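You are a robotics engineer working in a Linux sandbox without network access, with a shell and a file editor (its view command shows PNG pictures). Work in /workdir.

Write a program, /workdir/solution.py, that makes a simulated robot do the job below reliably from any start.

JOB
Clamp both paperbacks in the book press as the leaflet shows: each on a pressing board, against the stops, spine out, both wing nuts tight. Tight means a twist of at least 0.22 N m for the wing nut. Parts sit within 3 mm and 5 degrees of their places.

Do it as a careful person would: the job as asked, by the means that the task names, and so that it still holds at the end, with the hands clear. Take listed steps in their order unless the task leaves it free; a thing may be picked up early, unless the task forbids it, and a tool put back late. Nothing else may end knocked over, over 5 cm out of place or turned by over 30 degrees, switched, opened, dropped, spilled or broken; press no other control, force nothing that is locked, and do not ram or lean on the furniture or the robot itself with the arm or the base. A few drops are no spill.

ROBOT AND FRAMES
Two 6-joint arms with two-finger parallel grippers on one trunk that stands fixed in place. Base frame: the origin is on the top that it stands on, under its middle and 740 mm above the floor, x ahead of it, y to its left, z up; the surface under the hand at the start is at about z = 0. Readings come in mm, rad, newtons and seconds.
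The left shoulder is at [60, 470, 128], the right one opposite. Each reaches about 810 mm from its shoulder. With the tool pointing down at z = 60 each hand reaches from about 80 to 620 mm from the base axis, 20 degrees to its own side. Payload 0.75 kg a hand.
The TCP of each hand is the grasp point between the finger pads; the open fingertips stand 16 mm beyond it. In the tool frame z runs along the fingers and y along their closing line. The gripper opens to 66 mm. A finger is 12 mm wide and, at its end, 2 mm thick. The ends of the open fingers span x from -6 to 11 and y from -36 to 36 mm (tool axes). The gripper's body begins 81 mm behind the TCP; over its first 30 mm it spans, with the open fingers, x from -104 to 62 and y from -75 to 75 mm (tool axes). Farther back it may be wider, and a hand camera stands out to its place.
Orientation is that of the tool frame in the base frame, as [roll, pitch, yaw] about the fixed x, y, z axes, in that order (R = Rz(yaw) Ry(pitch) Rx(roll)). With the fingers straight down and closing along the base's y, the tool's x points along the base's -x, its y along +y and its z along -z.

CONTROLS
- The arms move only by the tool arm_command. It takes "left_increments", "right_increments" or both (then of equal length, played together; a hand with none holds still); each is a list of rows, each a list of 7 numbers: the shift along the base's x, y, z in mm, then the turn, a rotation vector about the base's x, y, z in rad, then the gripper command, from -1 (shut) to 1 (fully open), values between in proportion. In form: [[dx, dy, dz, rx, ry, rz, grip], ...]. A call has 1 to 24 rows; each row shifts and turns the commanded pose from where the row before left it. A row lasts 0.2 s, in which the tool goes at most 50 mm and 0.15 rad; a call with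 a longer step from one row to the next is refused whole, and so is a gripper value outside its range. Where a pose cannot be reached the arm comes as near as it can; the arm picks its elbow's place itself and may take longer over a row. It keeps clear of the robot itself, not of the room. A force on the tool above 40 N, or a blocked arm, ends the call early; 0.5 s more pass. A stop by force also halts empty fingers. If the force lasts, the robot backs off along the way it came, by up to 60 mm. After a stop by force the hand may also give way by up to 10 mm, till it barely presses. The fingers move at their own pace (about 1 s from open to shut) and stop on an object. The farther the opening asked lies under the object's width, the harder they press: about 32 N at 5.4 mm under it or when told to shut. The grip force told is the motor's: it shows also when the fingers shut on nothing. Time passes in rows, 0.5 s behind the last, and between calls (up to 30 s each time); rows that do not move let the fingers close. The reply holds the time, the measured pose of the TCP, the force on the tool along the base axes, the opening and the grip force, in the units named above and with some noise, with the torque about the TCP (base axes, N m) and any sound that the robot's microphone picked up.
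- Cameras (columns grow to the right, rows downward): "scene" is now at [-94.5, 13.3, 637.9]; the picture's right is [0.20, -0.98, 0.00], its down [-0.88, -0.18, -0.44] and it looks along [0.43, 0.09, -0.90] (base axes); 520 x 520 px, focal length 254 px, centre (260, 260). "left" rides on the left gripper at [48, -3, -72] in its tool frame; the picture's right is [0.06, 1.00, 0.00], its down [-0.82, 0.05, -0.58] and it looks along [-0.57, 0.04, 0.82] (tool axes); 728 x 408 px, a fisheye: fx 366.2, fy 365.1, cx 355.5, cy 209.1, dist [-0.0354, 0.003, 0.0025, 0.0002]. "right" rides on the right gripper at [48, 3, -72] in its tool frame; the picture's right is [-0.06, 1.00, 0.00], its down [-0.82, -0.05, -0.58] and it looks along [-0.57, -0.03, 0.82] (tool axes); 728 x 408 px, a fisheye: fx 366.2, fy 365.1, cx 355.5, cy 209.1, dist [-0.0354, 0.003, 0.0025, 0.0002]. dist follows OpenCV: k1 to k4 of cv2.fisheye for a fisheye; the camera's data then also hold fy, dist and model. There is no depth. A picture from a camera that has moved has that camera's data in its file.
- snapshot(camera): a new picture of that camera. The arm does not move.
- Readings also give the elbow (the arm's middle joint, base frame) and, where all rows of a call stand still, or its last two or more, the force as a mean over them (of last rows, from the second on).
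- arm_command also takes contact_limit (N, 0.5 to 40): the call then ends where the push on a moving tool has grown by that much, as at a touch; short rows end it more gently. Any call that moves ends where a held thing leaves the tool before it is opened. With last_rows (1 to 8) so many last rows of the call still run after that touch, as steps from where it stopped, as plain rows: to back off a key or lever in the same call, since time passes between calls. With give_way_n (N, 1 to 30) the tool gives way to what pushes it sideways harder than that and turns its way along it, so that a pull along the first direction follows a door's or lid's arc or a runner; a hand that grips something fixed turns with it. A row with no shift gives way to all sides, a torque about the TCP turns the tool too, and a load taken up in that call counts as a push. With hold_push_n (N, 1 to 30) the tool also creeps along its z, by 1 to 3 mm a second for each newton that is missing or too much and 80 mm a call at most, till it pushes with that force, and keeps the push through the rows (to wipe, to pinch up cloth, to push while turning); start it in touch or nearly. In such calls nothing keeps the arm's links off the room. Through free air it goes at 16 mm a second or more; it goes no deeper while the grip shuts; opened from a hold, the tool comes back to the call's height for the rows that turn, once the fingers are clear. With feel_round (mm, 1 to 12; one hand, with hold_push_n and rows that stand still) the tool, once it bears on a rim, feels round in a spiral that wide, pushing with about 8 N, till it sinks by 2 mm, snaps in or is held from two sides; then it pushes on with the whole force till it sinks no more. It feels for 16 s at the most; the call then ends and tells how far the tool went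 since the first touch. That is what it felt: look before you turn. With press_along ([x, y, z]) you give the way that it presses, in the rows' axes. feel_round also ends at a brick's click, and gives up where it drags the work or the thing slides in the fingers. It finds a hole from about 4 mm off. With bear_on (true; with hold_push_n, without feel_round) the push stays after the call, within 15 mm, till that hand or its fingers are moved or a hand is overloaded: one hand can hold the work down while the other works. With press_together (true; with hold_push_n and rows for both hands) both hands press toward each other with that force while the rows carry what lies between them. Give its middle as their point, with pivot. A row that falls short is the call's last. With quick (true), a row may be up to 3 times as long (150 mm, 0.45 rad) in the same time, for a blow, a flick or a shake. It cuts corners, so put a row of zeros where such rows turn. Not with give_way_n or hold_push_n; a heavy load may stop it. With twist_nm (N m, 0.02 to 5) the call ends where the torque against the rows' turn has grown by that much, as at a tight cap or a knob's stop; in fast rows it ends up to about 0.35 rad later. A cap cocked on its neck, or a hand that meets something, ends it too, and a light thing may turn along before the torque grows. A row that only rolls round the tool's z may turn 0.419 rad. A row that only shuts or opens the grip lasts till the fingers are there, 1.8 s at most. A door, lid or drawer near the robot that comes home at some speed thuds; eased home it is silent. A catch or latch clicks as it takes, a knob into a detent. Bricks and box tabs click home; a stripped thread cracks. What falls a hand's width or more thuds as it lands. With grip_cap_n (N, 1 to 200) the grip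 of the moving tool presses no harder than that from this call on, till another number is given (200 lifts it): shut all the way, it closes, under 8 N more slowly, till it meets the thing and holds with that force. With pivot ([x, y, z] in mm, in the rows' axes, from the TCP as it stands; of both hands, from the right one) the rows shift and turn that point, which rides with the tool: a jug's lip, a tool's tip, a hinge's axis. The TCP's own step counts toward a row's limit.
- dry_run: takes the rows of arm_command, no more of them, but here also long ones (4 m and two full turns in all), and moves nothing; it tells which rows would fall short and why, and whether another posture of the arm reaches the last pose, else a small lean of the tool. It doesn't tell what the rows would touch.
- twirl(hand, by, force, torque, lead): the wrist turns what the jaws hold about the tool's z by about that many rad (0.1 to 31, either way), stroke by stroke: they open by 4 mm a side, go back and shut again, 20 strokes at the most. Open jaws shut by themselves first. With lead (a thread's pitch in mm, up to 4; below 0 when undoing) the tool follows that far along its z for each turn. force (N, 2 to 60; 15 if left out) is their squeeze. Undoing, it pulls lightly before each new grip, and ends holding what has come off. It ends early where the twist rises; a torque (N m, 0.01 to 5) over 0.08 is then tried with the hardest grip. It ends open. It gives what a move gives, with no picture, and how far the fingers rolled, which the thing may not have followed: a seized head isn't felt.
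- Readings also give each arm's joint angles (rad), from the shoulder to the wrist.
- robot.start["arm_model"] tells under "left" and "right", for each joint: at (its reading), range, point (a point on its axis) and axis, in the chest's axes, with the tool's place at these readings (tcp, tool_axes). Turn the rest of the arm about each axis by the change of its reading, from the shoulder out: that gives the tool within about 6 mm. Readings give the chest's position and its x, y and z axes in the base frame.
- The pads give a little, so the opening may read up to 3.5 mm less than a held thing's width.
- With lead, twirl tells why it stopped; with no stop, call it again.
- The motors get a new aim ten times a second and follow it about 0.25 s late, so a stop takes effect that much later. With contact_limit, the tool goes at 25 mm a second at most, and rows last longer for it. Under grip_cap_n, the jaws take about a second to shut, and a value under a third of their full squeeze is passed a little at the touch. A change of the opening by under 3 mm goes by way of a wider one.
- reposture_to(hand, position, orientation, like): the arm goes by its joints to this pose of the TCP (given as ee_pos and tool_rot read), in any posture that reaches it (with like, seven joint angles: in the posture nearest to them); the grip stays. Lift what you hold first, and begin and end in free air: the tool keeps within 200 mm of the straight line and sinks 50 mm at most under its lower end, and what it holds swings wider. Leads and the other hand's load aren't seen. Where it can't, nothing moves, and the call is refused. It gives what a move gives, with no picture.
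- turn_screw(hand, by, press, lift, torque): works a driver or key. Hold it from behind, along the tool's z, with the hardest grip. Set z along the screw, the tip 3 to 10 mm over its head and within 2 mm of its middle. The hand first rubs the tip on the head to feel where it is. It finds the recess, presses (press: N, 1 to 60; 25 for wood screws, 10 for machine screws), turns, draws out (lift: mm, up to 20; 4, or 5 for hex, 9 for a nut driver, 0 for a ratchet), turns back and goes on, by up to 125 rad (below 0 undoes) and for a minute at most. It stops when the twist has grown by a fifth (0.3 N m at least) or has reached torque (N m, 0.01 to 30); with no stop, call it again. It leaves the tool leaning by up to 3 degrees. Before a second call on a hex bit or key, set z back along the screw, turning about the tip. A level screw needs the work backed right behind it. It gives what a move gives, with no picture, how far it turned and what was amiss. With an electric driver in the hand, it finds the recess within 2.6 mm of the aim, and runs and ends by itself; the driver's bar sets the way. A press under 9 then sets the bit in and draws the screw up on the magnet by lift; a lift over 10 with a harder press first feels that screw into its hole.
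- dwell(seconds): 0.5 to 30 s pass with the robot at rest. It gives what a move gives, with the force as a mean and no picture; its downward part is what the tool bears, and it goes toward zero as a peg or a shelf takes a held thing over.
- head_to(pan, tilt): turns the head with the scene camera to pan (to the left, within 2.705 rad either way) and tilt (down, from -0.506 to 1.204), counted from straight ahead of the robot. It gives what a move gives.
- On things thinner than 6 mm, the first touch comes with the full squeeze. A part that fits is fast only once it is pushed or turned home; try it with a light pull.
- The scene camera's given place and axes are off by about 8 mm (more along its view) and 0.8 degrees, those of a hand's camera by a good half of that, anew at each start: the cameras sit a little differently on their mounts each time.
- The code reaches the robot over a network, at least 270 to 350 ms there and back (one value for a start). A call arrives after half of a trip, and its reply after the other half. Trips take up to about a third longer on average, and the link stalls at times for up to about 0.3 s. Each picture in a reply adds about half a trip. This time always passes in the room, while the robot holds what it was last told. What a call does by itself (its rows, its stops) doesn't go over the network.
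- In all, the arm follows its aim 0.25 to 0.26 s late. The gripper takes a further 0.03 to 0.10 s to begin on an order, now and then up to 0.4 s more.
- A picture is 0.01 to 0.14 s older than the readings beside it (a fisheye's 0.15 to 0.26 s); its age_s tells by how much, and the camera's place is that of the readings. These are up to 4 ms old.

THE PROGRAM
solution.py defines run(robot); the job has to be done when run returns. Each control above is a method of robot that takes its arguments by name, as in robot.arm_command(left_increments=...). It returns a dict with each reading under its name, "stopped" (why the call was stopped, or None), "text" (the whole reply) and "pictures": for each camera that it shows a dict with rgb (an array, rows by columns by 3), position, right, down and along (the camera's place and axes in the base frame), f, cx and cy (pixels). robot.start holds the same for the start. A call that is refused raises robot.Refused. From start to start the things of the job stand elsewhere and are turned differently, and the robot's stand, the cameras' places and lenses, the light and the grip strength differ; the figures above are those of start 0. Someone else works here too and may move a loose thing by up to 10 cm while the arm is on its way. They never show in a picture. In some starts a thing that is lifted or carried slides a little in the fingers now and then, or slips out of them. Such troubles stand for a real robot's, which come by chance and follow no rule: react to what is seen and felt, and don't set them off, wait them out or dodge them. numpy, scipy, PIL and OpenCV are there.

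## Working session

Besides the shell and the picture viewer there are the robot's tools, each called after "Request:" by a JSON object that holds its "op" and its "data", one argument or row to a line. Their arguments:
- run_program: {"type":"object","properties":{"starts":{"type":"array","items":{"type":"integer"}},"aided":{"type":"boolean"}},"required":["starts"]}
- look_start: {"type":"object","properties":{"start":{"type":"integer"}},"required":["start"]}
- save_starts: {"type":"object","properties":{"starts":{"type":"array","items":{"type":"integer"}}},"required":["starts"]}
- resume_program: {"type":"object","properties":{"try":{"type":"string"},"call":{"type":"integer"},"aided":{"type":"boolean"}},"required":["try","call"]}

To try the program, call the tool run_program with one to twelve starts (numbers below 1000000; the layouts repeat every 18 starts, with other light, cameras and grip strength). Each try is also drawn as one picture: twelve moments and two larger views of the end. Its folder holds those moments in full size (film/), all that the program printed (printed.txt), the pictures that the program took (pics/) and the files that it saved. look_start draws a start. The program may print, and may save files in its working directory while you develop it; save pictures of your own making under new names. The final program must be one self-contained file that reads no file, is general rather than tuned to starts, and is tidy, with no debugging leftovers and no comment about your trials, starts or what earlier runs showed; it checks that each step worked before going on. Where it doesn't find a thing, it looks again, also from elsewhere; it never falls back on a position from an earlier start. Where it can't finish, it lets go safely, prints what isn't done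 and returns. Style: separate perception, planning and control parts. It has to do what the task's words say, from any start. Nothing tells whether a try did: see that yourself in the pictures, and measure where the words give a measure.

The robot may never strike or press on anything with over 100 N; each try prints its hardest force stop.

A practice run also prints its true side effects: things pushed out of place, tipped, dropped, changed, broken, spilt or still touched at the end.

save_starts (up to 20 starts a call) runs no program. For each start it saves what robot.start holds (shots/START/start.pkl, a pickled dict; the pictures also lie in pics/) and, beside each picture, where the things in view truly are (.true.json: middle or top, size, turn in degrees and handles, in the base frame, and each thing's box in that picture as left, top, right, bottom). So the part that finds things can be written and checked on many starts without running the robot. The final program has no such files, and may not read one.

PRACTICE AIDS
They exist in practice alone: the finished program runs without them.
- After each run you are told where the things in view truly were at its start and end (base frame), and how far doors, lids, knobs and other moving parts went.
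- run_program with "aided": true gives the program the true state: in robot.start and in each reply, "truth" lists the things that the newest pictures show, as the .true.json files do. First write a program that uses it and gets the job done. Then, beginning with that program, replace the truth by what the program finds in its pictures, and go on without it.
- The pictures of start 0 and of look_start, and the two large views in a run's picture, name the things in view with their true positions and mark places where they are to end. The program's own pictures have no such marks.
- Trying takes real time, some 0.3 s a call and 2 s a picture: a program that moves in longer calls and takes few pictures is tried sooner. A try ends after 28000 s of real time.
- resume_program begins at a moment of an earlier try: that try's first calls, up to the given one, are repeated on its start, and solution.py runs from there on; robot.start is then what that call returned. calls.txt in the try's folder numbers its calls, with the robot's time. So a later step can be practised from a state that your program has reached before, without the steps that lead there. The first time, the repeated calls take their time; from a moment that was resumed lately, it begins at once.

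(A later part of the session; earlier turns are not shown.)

View /workdir/pics/all0.png

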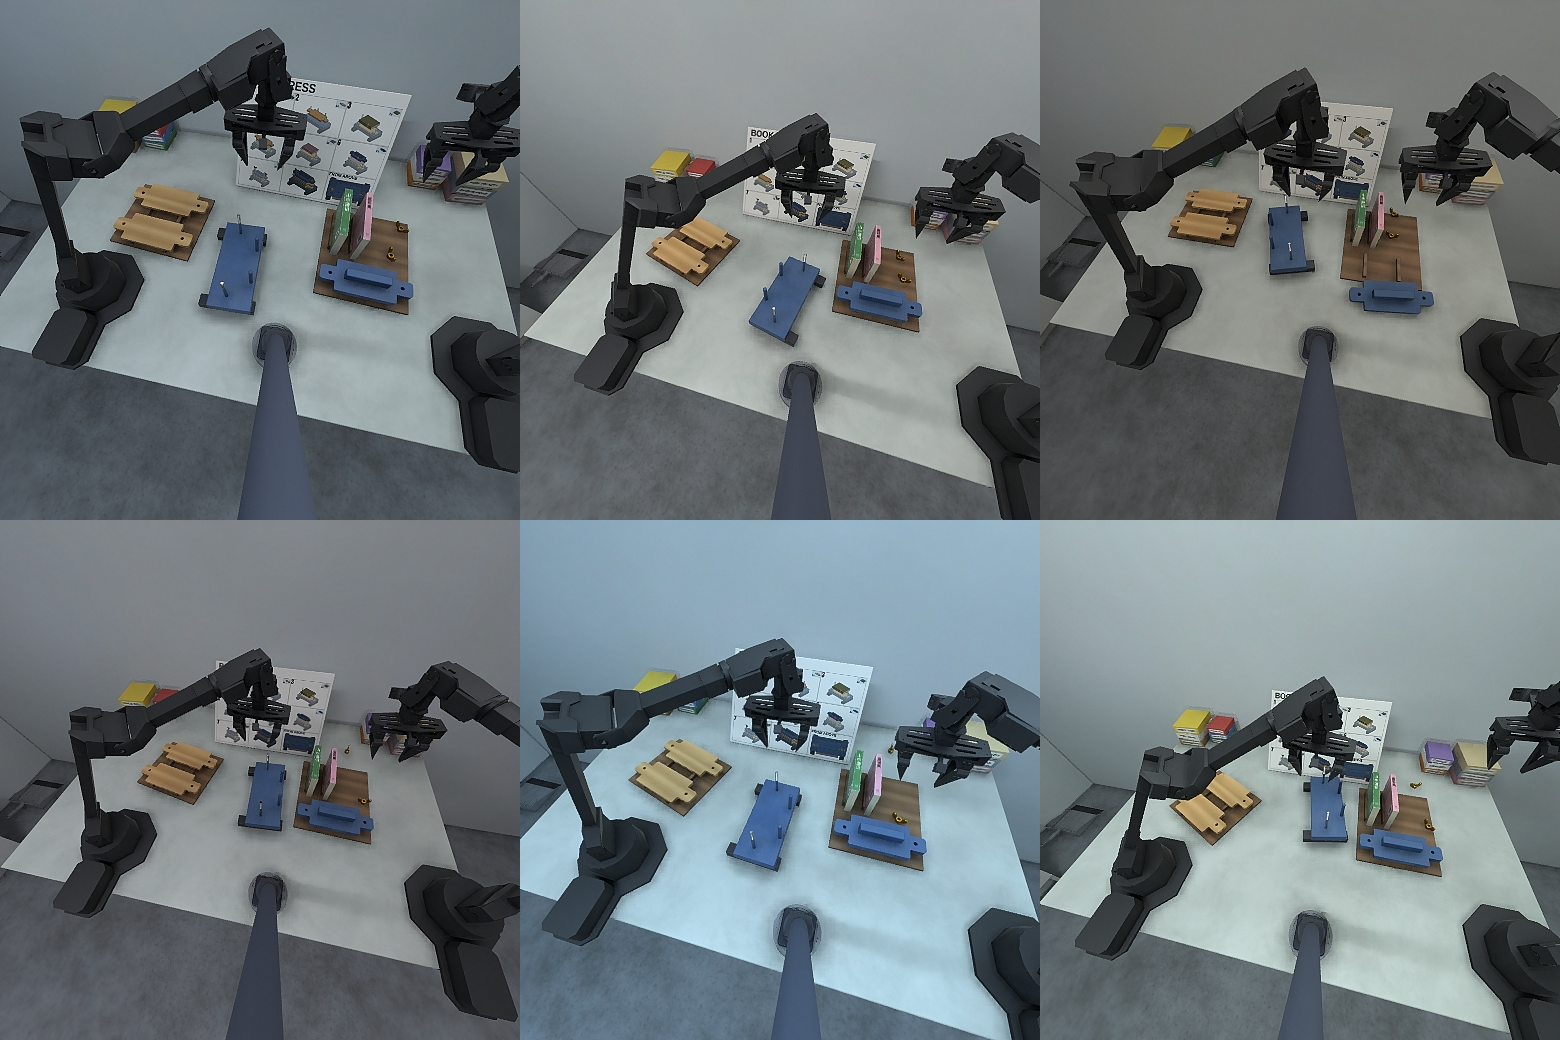

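View /workdir/pics/all1.png

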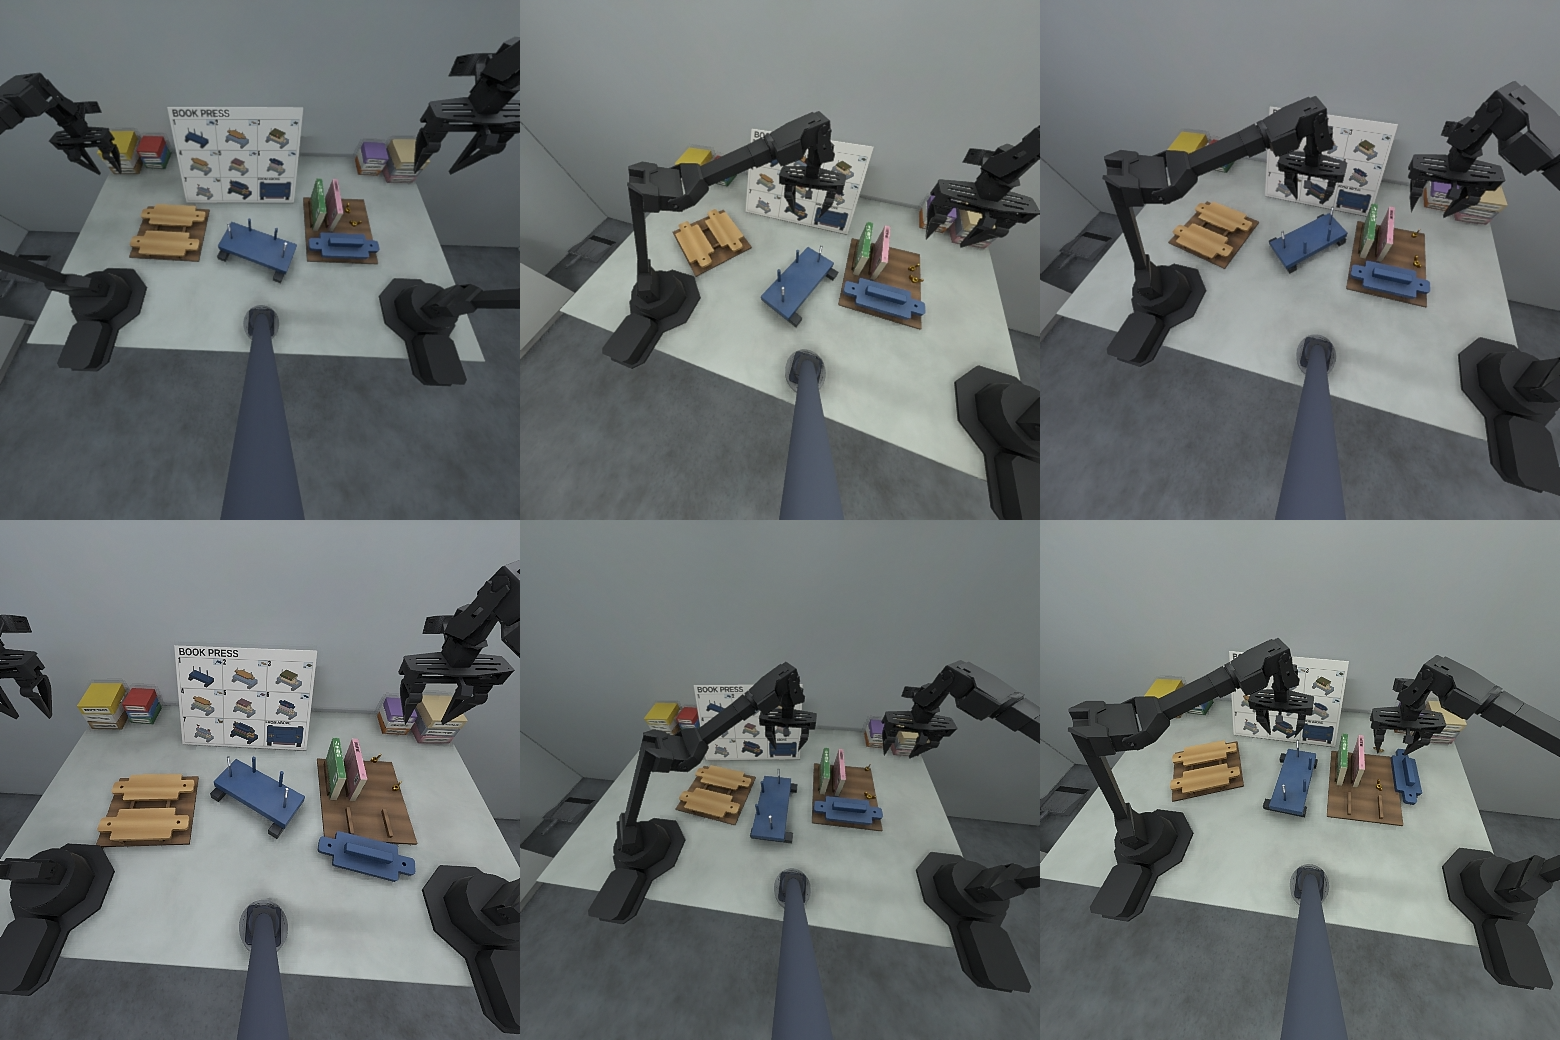

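View /workdir/pics/all2.png

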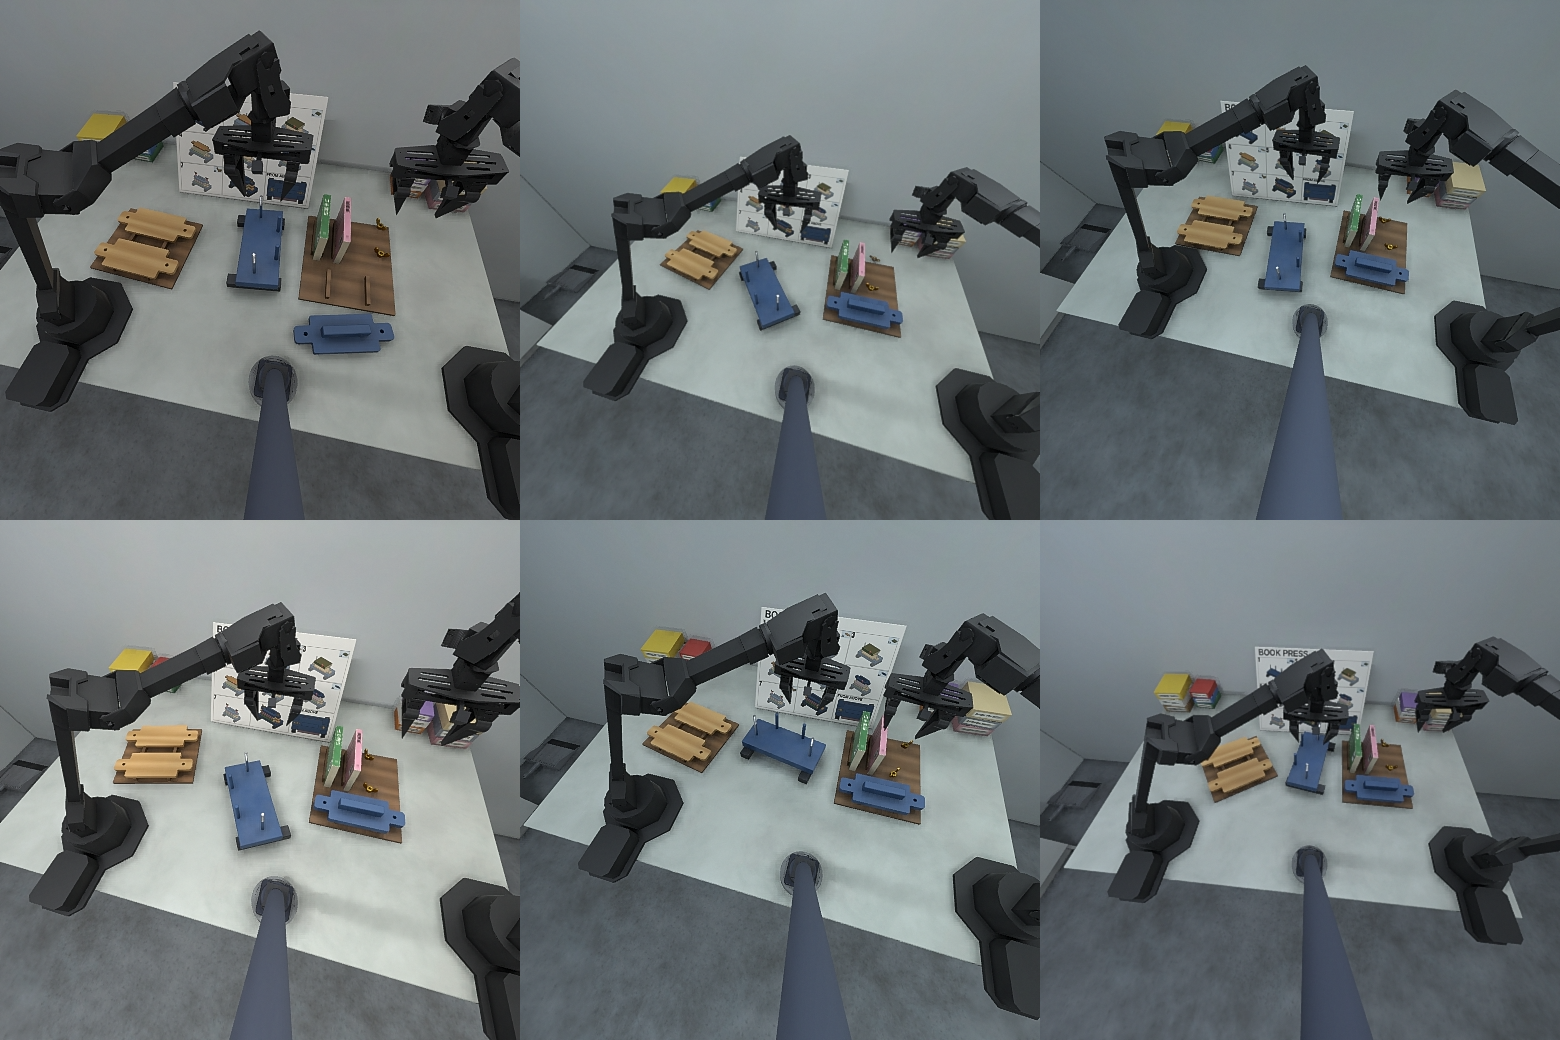

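```bash
mkdir -p /workdir/dev && cd /workdir && cat > dev/xlib.py <<'E'
import numpy as np, pickle, time
from scipy.spatial.transform import Rotation as Rot
def rv(v): return Rot.from_rotvec(np.asarray(v,float)).as_matrix()
def Rz(a): return rv([0,0,a])
def Ry(a): return rv([0,a,0])
def Rx(a): return rv([a,0,0])
DOWN=np.diag([-1.,1,-1])
D=np.pi/180
LOG=[]
class Bot:
    def __init__(s,robot):
        s.r=robot; s.last=robot.start
        s.cmd={h:s.pose(h) for h in('left','right')}
        s.g={'left':1.,'right':1.}
    def pose(s,h):
        return np.array(s.last[h+'_ee_pos'],float),Rot.from_euler('xyz',s.last[h+'_tool_rot']).as_matrix()
    def call(s,name,tag='',**k):
        t=time.time()
        r=getattr(s.r,name)(**k)
        if 'left_ee_pos' in r: s.last=r
        LOG.append((name,tag,k,r,{h:(s.cmd[h][0].copy(),s.cmd[h][1].copy()) for h in s.cmd}))
        print(name,tag,'real %.1f'%(time.time()-t),'t',r.get('time_s'),'stopped',r.get('stopped'),list(r.get('pictures',{})))
        return r
    def move(s,h,p,R,step=30,rot=.1,tail=1,tag='',**k):
        p0,R0=s.cmd[h]; p=np.array(p,float)
        d=p-p0; w=Rot.from_matrix(R@R0.T).as_rotvec()
        n=int(max(1,np.ceil(np.linalg.norm(d)/step),np.ceil(np.linalg.norm(w)/rot)))
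        rows=[[*map(float,d/n),*map(float,w/n),s.g[h]]]*n+[[0,0,0,0,0,0,s.g[h]]]*tail
        s.cmd[h]=(p,R)
        for i in range(0,len(rows),24):
            r=s.call('arm_command',tag,**{h+'_increments':rows[i:i+24]},**k)
            if r['stopped']: break
        q,Q=s.pose(h)
        print('  ',h,'cmd',p.round(1),'err',(q-p).round(1),(Rot.from_matrix(Q@R.T).as_rotvec()/D).round(1),'F',r[h+'_contact_force'],'gap',r[h+'_finger_gap'],'q',r[h+'_joint angles'])
        return r
    def grip(s,h,g,**k):
        s.g[h]=g
        return s.call('arm_command','grip',**{h+'_increments':[[0,0,0,0,0,0,g]]},**k)
    def snap(s,c,tag=''):
        return s.call('snapshot',tag,camera=c)
def save():
    pickle.dump(LOG,open('log.pkl','wb'))
E
cat > dev/x1.py <<'E'
def run(robot):
    b=Bot(robot)
    try:
        r=b.move('left',[300,60,260],Ry(-30*D)@DOWN)
        print(r['text']); print(r.keys())
        r=b.snap('left'); print(r['text']); print(r.keys())
        b.move('left',[400,90,260],Ry(-25*D)@DOWN); b.snap('left')
        b.move('left',[440,90,230],Ry(-25*D)@DOWN); b.snap('left')
        b.move('left',[430,0,230],Ry(-25*D)@DOWN); b.snap('left')
        b.move('left',[400,60,160],Ry(-25*D)@DOWN); b.snap('left')
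        b.move('left',[400,-40,170],Ry(-25*D)@DOWN); b.snap('left')
        b.move('left',[300,136,260],DOWN)
        b.move('left',[178,200,200],Rz(-90*D)@DOWN); b.snap('left')
        b.move('left',[178,260,170],Rz(-90*D)@Ry(-10*D)@DOWN); b.snap('left')
        b.move('left',[237,388,140],Rz(-90*D)@Ry(20*D)@DOWN); b.snap('left')
        b.move('left',[237,388,140],Ry(20*D)@DOWN); b.snap('left')
        b.move('right',[200,-200,180],Ry(20*D)@DOWN); b.snap('right')
        b.move('right',[300,-273,80],DOWN); b.snap('right')
        b.move('right',[330,-273,200],Rz(90*D)@DOWN); b.snap('right')
        b.snap('scene')
    finally: save()
E
cat dev/xlib.py dev/x1.py > solution.py
```

```text
(no output)
```

Request:
{"op": "run_program", "data": {
  "starts": [0],
  "aided": true
}}

```text
start 0: the program ran to its end; ended at 43 s after 28 calls; force stops 0; side effects: none; picture: runs/003_start0/film.png
truly, at the start (base frame, mm): press base middle [178.0, 136.0, 67.0], turned -178.0 degrees; pressing board middle [237.0, 388.0, 27.0], turned -94.0 degrees; green paperback middle [348.0, -121.0, 61.0], turned -93.0 degrees; pressing board middle [355.0, 379.0, 27.0], turned -94.0 degrees; pink paperback middle [345.0, -176.0, 61.0], turned -93.0 degrees; press platen middle [201.0, -199.0, 43.0], turned -93.0 degrees; wing nut middle [300.0, -273.0, 20.0], turned 11.0 degrees; wing nut middle [396.0, -305.0, 20.0], turned -133.0 degrees; press parts holder middle [289.0, -204.0, 15.0], turned -93.0 degrees; book press leaflet middle [556.0, -6.0, 133.0], turned -93.0 degrees; chalk packet middle [630.0, -385.0, 70.0], turned -93.0 degrees; eraser packet middle [630.0, -385.0, 42.0], turned -88.0 degrees; staple packet middle [630.0, -385.0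, 14.0], turned -91.0 degrees; book pocket packet middle [610.0, -505.0, 85.0], turned -88.0 degrees; board rest middle [296.0, 384.0, 11.0], turned -94.0 degrees; carbon paper packet middle [610.0, -505.0, 51.0], turned -91.0 degrees
truly, at the end (base frame, mm): press base middle [178.0, 136.0, 67.0], turned -178.0 degrees; pressing board middle [237.0, 388.0, 27.0], turned -94.0 degrees; green paperback middle [348.0, -121.0, 61.0], turned -93.0 degrees; pressing board middle [355.0, 379.0, 27.0], turned -94.0 degrees; pink paperback middle [345.0, -176.0, 61.0], turned -93.0 degrees; press platen middle [201.0, -199.0, 43.0], turned -93.0 degrees; wing nut middle [300.0, -273.0, 20.0], turned 11.0 degrees; wing nut middle [396.0, -305.0, 20.0], turned -133.0 degrees; board rest middle [296.0, 384.0, 11.0], turned -94.0 degrees; press parts holder middle [289.0, -204.0, 15.0], turned -93.0 degrees; chalk packet middle [630.0, -385.0, 70.0], turned -93.0 degrees; eraser packet middle [630.0, -385.0, 42.0], turned -88.0 degrees; book press leaflet middle [556.0, -6.0, 133.0], turned -93.0 degrees; staple packet middle [630.0, -385.0, 14.0], turned -91.0 degrees; book pocket packet middle [610.0, -505.0, 85.0], turned -88.0 degrees; carbon paper packet middle [610.0, -505.0, 51.0], turned -91.0 degrees
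005, 0.862, 0.0, 0.244, -0.367, 1.77, 0.878]
snapshot  real 1.5 t None stopped None ['left']
arm_command  real 1.4 t 11.4 stopped None []
   left cmd [400.  60. 160.] err [ -0.1  15.9 -13. ] [ 1.4  1.1 -0.6] F [11.3, -19.6, 1.9] gap 66.0 q [0.993, 0.426, 0.0, 1.302, -0.38, 1.216, 1.075]
snapshot  real 2.0 t None stopped None ['left']
arm_command  real 1.5 t 13.8 stopped None []
   left cmd [400. -40. 170.] err [-0.9 20.1  1. ] [-0.3 -0.1 -0.2] F [-13.8, 27.5, -8.8] gap 66.0 q [1.091, 0.801, 0.0, 0.576, -0.38, 1.548, 1.052]
snapshot  real 1.5 t None stopped None ['left']
arm_command  real 2.2 t 16.9 stopped None []
   left cmd [300. 136. 260.] err [ 3.7 11.7 -6. ] [0.4 0.2 0.2] F [10.7, -14.2, 5.4] gap 66.0 q [0.923, 0.166, 0.0, 1.272, 0.0, 1.71, 0.925]
arm_command  real 3.5 t 21.2 stopped None []
   left cmd [178. 200. 200.] err [ 0.8 16.9  0.9] [0.7 1.7 0.8] F [6.5, -11.7, 5.3] gap 66.0 q [1.117, -0.241, 0.0, 1.923, 0.021, 1.484, -0.445]
snapshot  real 2.0 t None stopped None ['left']
arm_command  real 1.4 t 23.5 stopped None []
   left cmd [178. 260. 170.] err [-0.7 16.2  4.3] [0.5 1.7 0. ] F [6.0, -10.4, 5.0] gap 66.0 q [0.918, -0.508, 0.0, 2.239, 0.127, 1.299, -0.679]
snapshot  real 2.0 t None stopped None ['left']
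arm_command  real 2.0 t 26.4 stopped None []
   left cmd [237. 388. 140.] err [ 0.  15.4  9.2] [-1.3  0.7  0.3] F [0.0, -1.2, 3.4] gap 66.0 q [0.63, -0.408, 0.0, 2.279, -0.257, 1.482, -0.887]
snapshot  real 1.8 t None stopped None ['left']
arm_command  real 3.5 t 31.2 stopped None []
   left cmd [237. 388. 140.] err [-0.3 17.5  5.5] [-0.7 -0.  -0.2] F [4.2, -1.4, 2.6] gap 66.0 q [0.25, -0.295, 0.0, 2.203, 0.094, 1.571, 0.229]
snapshot  real 2.1 t None stopped None ['left']
arm_command  real 2.2 t 34.2 stopped None []
   right cmd [ 200. -200.  180.] err [ 1.4 -1.9 -0.5] [-0.7 -0.2 -0.2] F [7.1, 7.8, 4.3] gap 65.9 q [0.913, -0.037, 0.0, 1.819, 0.265, 1.587, 0.892]
snapshot  real 1.8 t None stopped None ['right']
arm_command  real 2.1 t 37.1 stopped None []
   right cmd [ 300. -273.   80.] err [-1.2  0.4  4.6] [ 0.2 -0.6 -0. ] F [2.1, 2.1, 5.1] gap 65.9 q [0.693, -0.045, 0.0, 2.124, -0.003, 1.052, 0.695]
snapshot  real 1.9 t None stopped None ['right']
arm_command  real 2.5 t 41.8 stopped None []
   right cmd [ 330. -273.  200.] err [-0.3 -0.4 -2.5] [ 0.1  1.5 -0. ] F [-6.8, -2.9, -8.4] gap 65.9 q [0.621, -0.065, 0.0, 1.749, 0.016, 1.478, -0.953]
snapshot  real 2.5 t None stopped None ['right']
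snapshot  real 0.8 t None stopped None ['scene']
```

```bash
cd /workdir/runs/003_start0; ls . pics; head -70 printed.txt | cut -c1-400; cat calls.txt | head -20
```

```text
.:
calls.txt
film
film.png
log.pkl
pics
printed.txt
solution.py

pics:
000_left.json
000_left.png
000_right.json
000_right.png
000_scene.json
000_scene.png
002_left.json
002_left.png
004_left.json
004_left.png
007_left.json
007_left.png
009_left.json
009_left.png
012_left.json
012_left.png
014_left.json
014_left.png
018_left.json
018_left.png
021_left.json
021_left.png
023_left.json
023_left.png
026_left.json
026_left.png
028_right.json
028_right.png
031_right.json
031_right.png
033_right.json
033_right.png
034_scene.json
034_scene.png
arm_command  real 1.9 t 2.4 stopped None []
   left cmd [300.  60. 260.] err [  0.9  -2.9 -10.2] [ 1.4  0.5 -0.4] F [7.9, -19.5, 7.2] gap 66.0 q [1.241, 0.284, 0.0, 1.204, -0.492, 1.499, 1.223]
time_s: 2.4
left_ee_pos: [300.9, 57.1, 249.8]
left_tool_rot: [3.114, 0.515, 3.121]
left_contact_force: [7.9, -19.5, 7.2]
left_torque: [0.27, 0.26, 0.14]
left_finger_gap: 66.0
left_grasp_force: 0.0
left_joint angles: [1.241, 0.284, 0.0, 1.204, -0.492, 1.499, 1.223]
left_elbow: [104.4, 337.7, 400.0]
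right_ee_pos: [372.9, -284.8, 240.5]
right_tool_rot: [-3.136, -0.009, -3.14]
right_contact_force: [1.0, 1.4, 0.0]
right_torque: [-0.2, 0.09, -0.01]
right_finger_gap: 65.9
right_grasp_force: 0.0
right_joint angles: [0.534, 0.021, 0.0, 1.504, 0.0, 1.627, 0.532]
right_elbow: [118.0, -437.7, 425.1]
left joints allow a turn about the tool's z of: [4.189, -1.745]
chest position: [0.1, 0.0, 128.0]
chest axes: [[1.0, 0.0, 0.0], [0.0, 1.0, 0.0], [0.0, 0.0, 1.0]]
head pan, tilt: [0.199, 1.112]
dict_keys(['stopped', 'text', 'time_s', 'left_ee_pos', 'left_tool_rot', 'left_contact_force', 'left_torque', 'left_finger_gap', 'left_grasp_force', 'left_joint angles', 'left_elbow', 'right_ee_pos', 'right_tool_rot', 'right_contact_force', 'right_torque', 'right_finger_gap', 'right_grasp_force', 'right_joint angles', 'right_elbow', "left joints allow a turn about the tool's z of", 'chest position'
snapshot  real 1.9 t None stopped None ['left']
taken
dict_keys(['stopped', 'text', 'taken', 'truth', 'pictures'])
arm_command  real 1.9 t 4.7 stopped None []
   left cmd [400.  90. 260.] err [-2.6 -0.7  2. ] [-0.2 -0.2 -0.6] F [-11.9, 16.9, -11.2] gap 66.0 q [0.983, 0.356, 0.0, 1.031, -0.358, 1.497, 0.953]
snapshot  real 1.7 t None stopped None ['left']
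arm_command  real 1.3 t 6.7 stopped None []
   left cmd [440.  90. 230.] err [-3.3  1.7  3. ] [ 0.2  0.2 -0.4] F [-13.4, 16.0, -6.3] gap 66.0 q [0.911, 0.438, 0.0, 1.0, -0.34, 1.436, 0.902]
snapshot  real 1.7 t None stopped None ['left']
arm_command  real 1.4 t 9.0 stopped None []
   left cmd [430.   0. 230.] err [ 1.  16.9  1.3] [-0.3  0.  -0.4] F [-4.4, 7.1, 0.1] gap 66.0 q [1.005, 0.862, 0.0, 0.244, -0.367, 1.77, 0.878]
snapshot  real 1.5 t None stopped None ['left']
arm_command  real 1.4 t 11.4 stopped None []
   left cmd [400.  60. 160.] err [ -0.1  15.9 -13. ] [ 1.4  1.1 -0.6] F [11.3, -19.6, 1.9] gap 66.0 q [0.993, 0.426, 0.0, 1.302, -0.38, 1.216, 1.075]
snapshot  real 2.0 t None stopped None ['left']
arm_command  real 1.5 t 13.8 stopped None []
   left cmd [400. -40. 170.] err [-0.9 20.1  1. ] [-0.3 -0.1 -0.2] F [-13.8, 27.5, -8.8] gap 66.0 q [1.091, 0.801, 0.0, 0.576, -0.38, 1.548, 1.052]
snapshot  real 1.5 t None stopped None ['left']
arm_command  real 2.2 t 16.9 stopped None []
   left cmd [300. 136. 260.] err [ 3.7 11.7 -6. ] [0.4 0.2 0.2] F [10.7, -14.2, 5.4] gap 66.0 q [0.923, 0.166, 0.0, 1.272, 0.0, 1.71, 0.925]
arm_command  real 3.5 t 21.2 stopped None []
   left cmd [178. 200. 200.] err [ 0.8 16.9  0.9] [0.7 1.7 0.8] F [6.5, -11.7, 5.3] gap 66.0 q [1.117, -0.241, 0.0, 1.923, 0.021, 1.484, -0.445]
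snapshot  real 2.0 t None stopped None ['left']
arm_command  real 1.4 t 23.5 stopped None []
   left cmd [178. 260. 170.] err [-0.7 16.2  4.3] [0.5 1.7 0. ] F [6.0, -10.4, 5.0] gap 66.0 q [0.918, -0.508, 0.0, 2.239, 0.127, 1.299, -0.679]
snapshot  real 2.0 t None stopped None ['left']
arm_command  real 2.0 t 26.4 stopped None []
   left cmd [237. 388. 140.] err [ 0.  15.4  9.2] [-1.3  0.7  0.3] F [0.0, -1.2, 3.4] gap 66.0 q [0.63, -0.408, 0.0, 2.279, -0.257, 1.482, -0.887]
snapshot  real 1.8 t None stopped None ['left']
arm_command  real 3.5 t 31.2 stopped None []
   left cmd [237. 388. 140.] err [-0.3 17.5  5.5] [-0.7 -0.  -0.2] F [4.2, -1.4, 2.6] gap 66.0 q [0.25, -0.295, 0.0, 2.203, 0.094, 1.571, 0.229]
snapshot  real 2.1 t None stopped None ['left']
arm_command  real 2.2 t 34.2 stopped None []
   right cmd [ 200. -200.  180.] err [ 1.4 -1.9 -0.5] [-0.7 -0.2 -0.2] F [7.1, 7.8, 4.3] gap 65.9 q [0.913, -0.037, 0.0, 1.819, 0.265, 1.587, 0.892]
snapshot  real 1.8 t None stopped None ['right']
arm_command  real 2.1 t 37.1 stopped None []
   right cmd [ 300. -273.   80.] err [-1.2  0.4  4.6] [ 0.2 -0.6 -0. ] F [2.1, 2.1, 5.1] gap 65.9 q [0.693, -0.045, 0.0, 2.124, -0.003, 1.052, 0.695]
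snapshot  real 1.9 t None stopped None ['right']
arm_command  real 2.5 t 41.8 stopped None []
   right cmd [ 330. -273.  200.] err [-0.3 -0.4 -2.5] [ 0.1  1.5 -0. ] F [-6.8, -2.9, -8.4] gap 65.9 q [0.621, -0.065, 0.0, 1.749, 0.016, 1.478, -0.953]
snapshot  real 2.5 t None stopped None ['right']
snapshot  real 0.8 t None stopped None ['scene']
1 2.4 s arm_command
2 2.7 s snapshot
3 4.7 s arm_command
4 5.0 s snapshot
5 6.7 s arm_command
6 7.1 s snapshot
7 9.0 s arm_command
8 9.3 s snapshot
9 11.4 s arm_command
10 11.8 s snapshot
11 13.8 s arm_command
12 14.2 s snapshot
13 16.9 s arm_command
14 21.2 s arm_command
15 21.6 s snapshot
16 23.5 s arm_command
17 23.9 s snapshot
18 26.4 s arm_command
19 26.8 s snapshot
20 31.2 s arm_command
```

View /workdir/runs/003_start0/film.png

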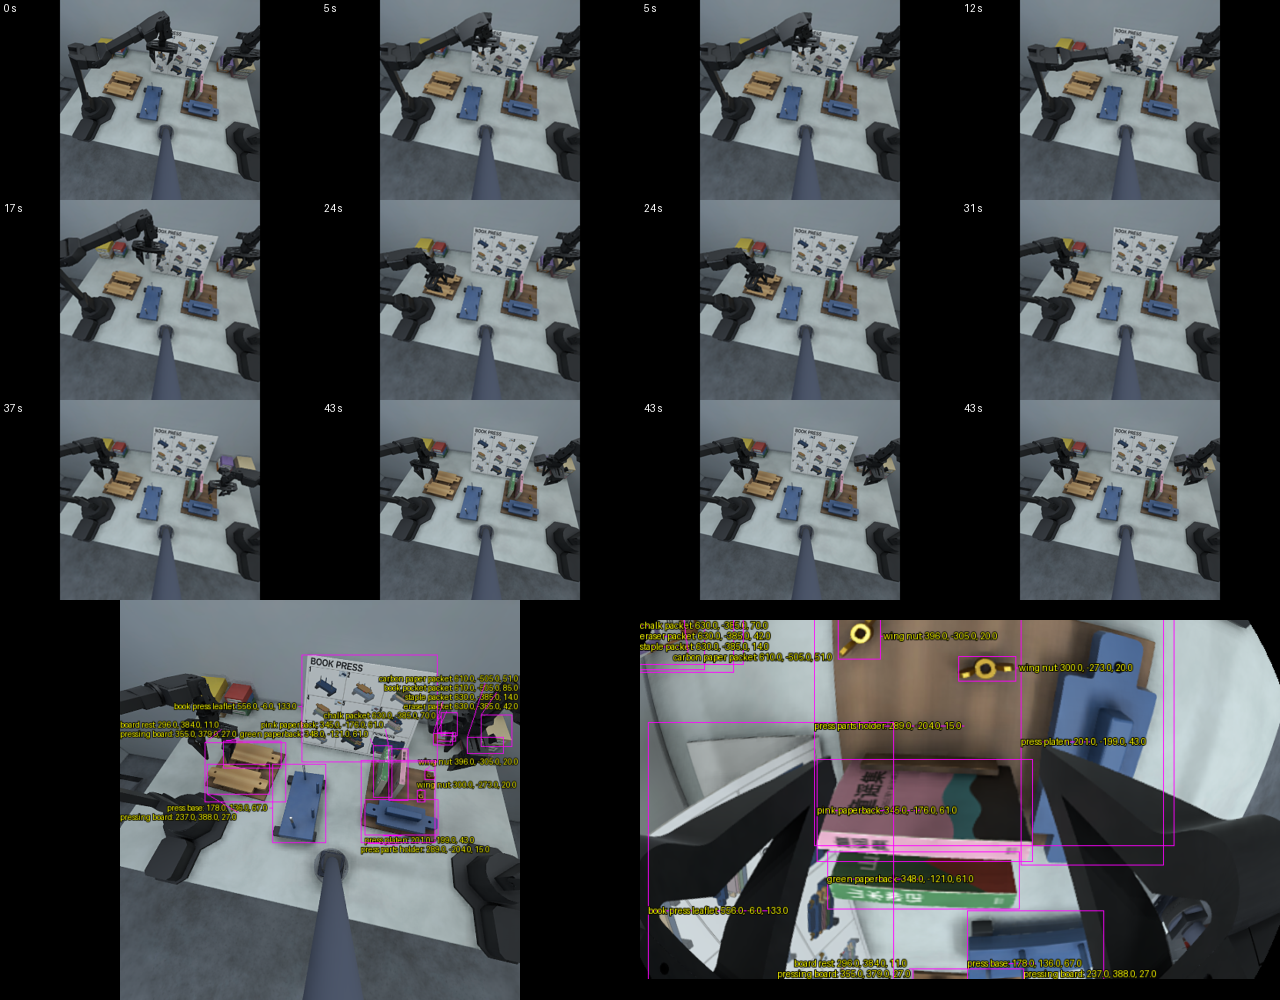

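```bash
cd /workdir; cat > dev/mont.py <<'E'
import sys,glob
from PIL import Image,ImageDraw
# usage: mont.py out cols scale rot files...
out,cols,sc,rot=sys.argv[1],int(sys.argv[2]),float(sys.argv[3]),int(sys.argv[4])
fs=sys.argv[5:]
ims=[]
for f in fs:
    im=Image.open(f).convert('RGB')
    if rot and im.size[0]!=im.size[1]: im=im.rotate(rot)
    im=im.resize((int(im.size[0]*sc),int(im.size[1]*sc)),Image.LANCZOS)
    ImageDraw.Draw(im).text((3,3),f.split('/')[-1],fill=(255,255,0))
    ims.append(im)
W=max(i.size[0] for i in ims);H=max(i.size[1] for i in ims)
M=Image.new('RGB',(W*cols,H*((len(ims)+cols-1)//cols)))
for k,i in enumerate(ims): M.paste(i,(W*(k%cols),H*(k//cols)))
M.save(out)
E
P=runs/003_start0/pics; python3 dev/mont.py pics/m.png 2 1.3 180 $P/002_left.png $P/004_left.png $P/007_left.png $P/009_left.png $P/012_left.png $P/014_left.png; python3 dev/mont.py pics/m2.png 2 1.3 180 $P/018_left.png $P/021_left.png $P/023_left.png $P/026_left.png $P/028_right.png $P/031_right.png
```

```text
(no output)
```

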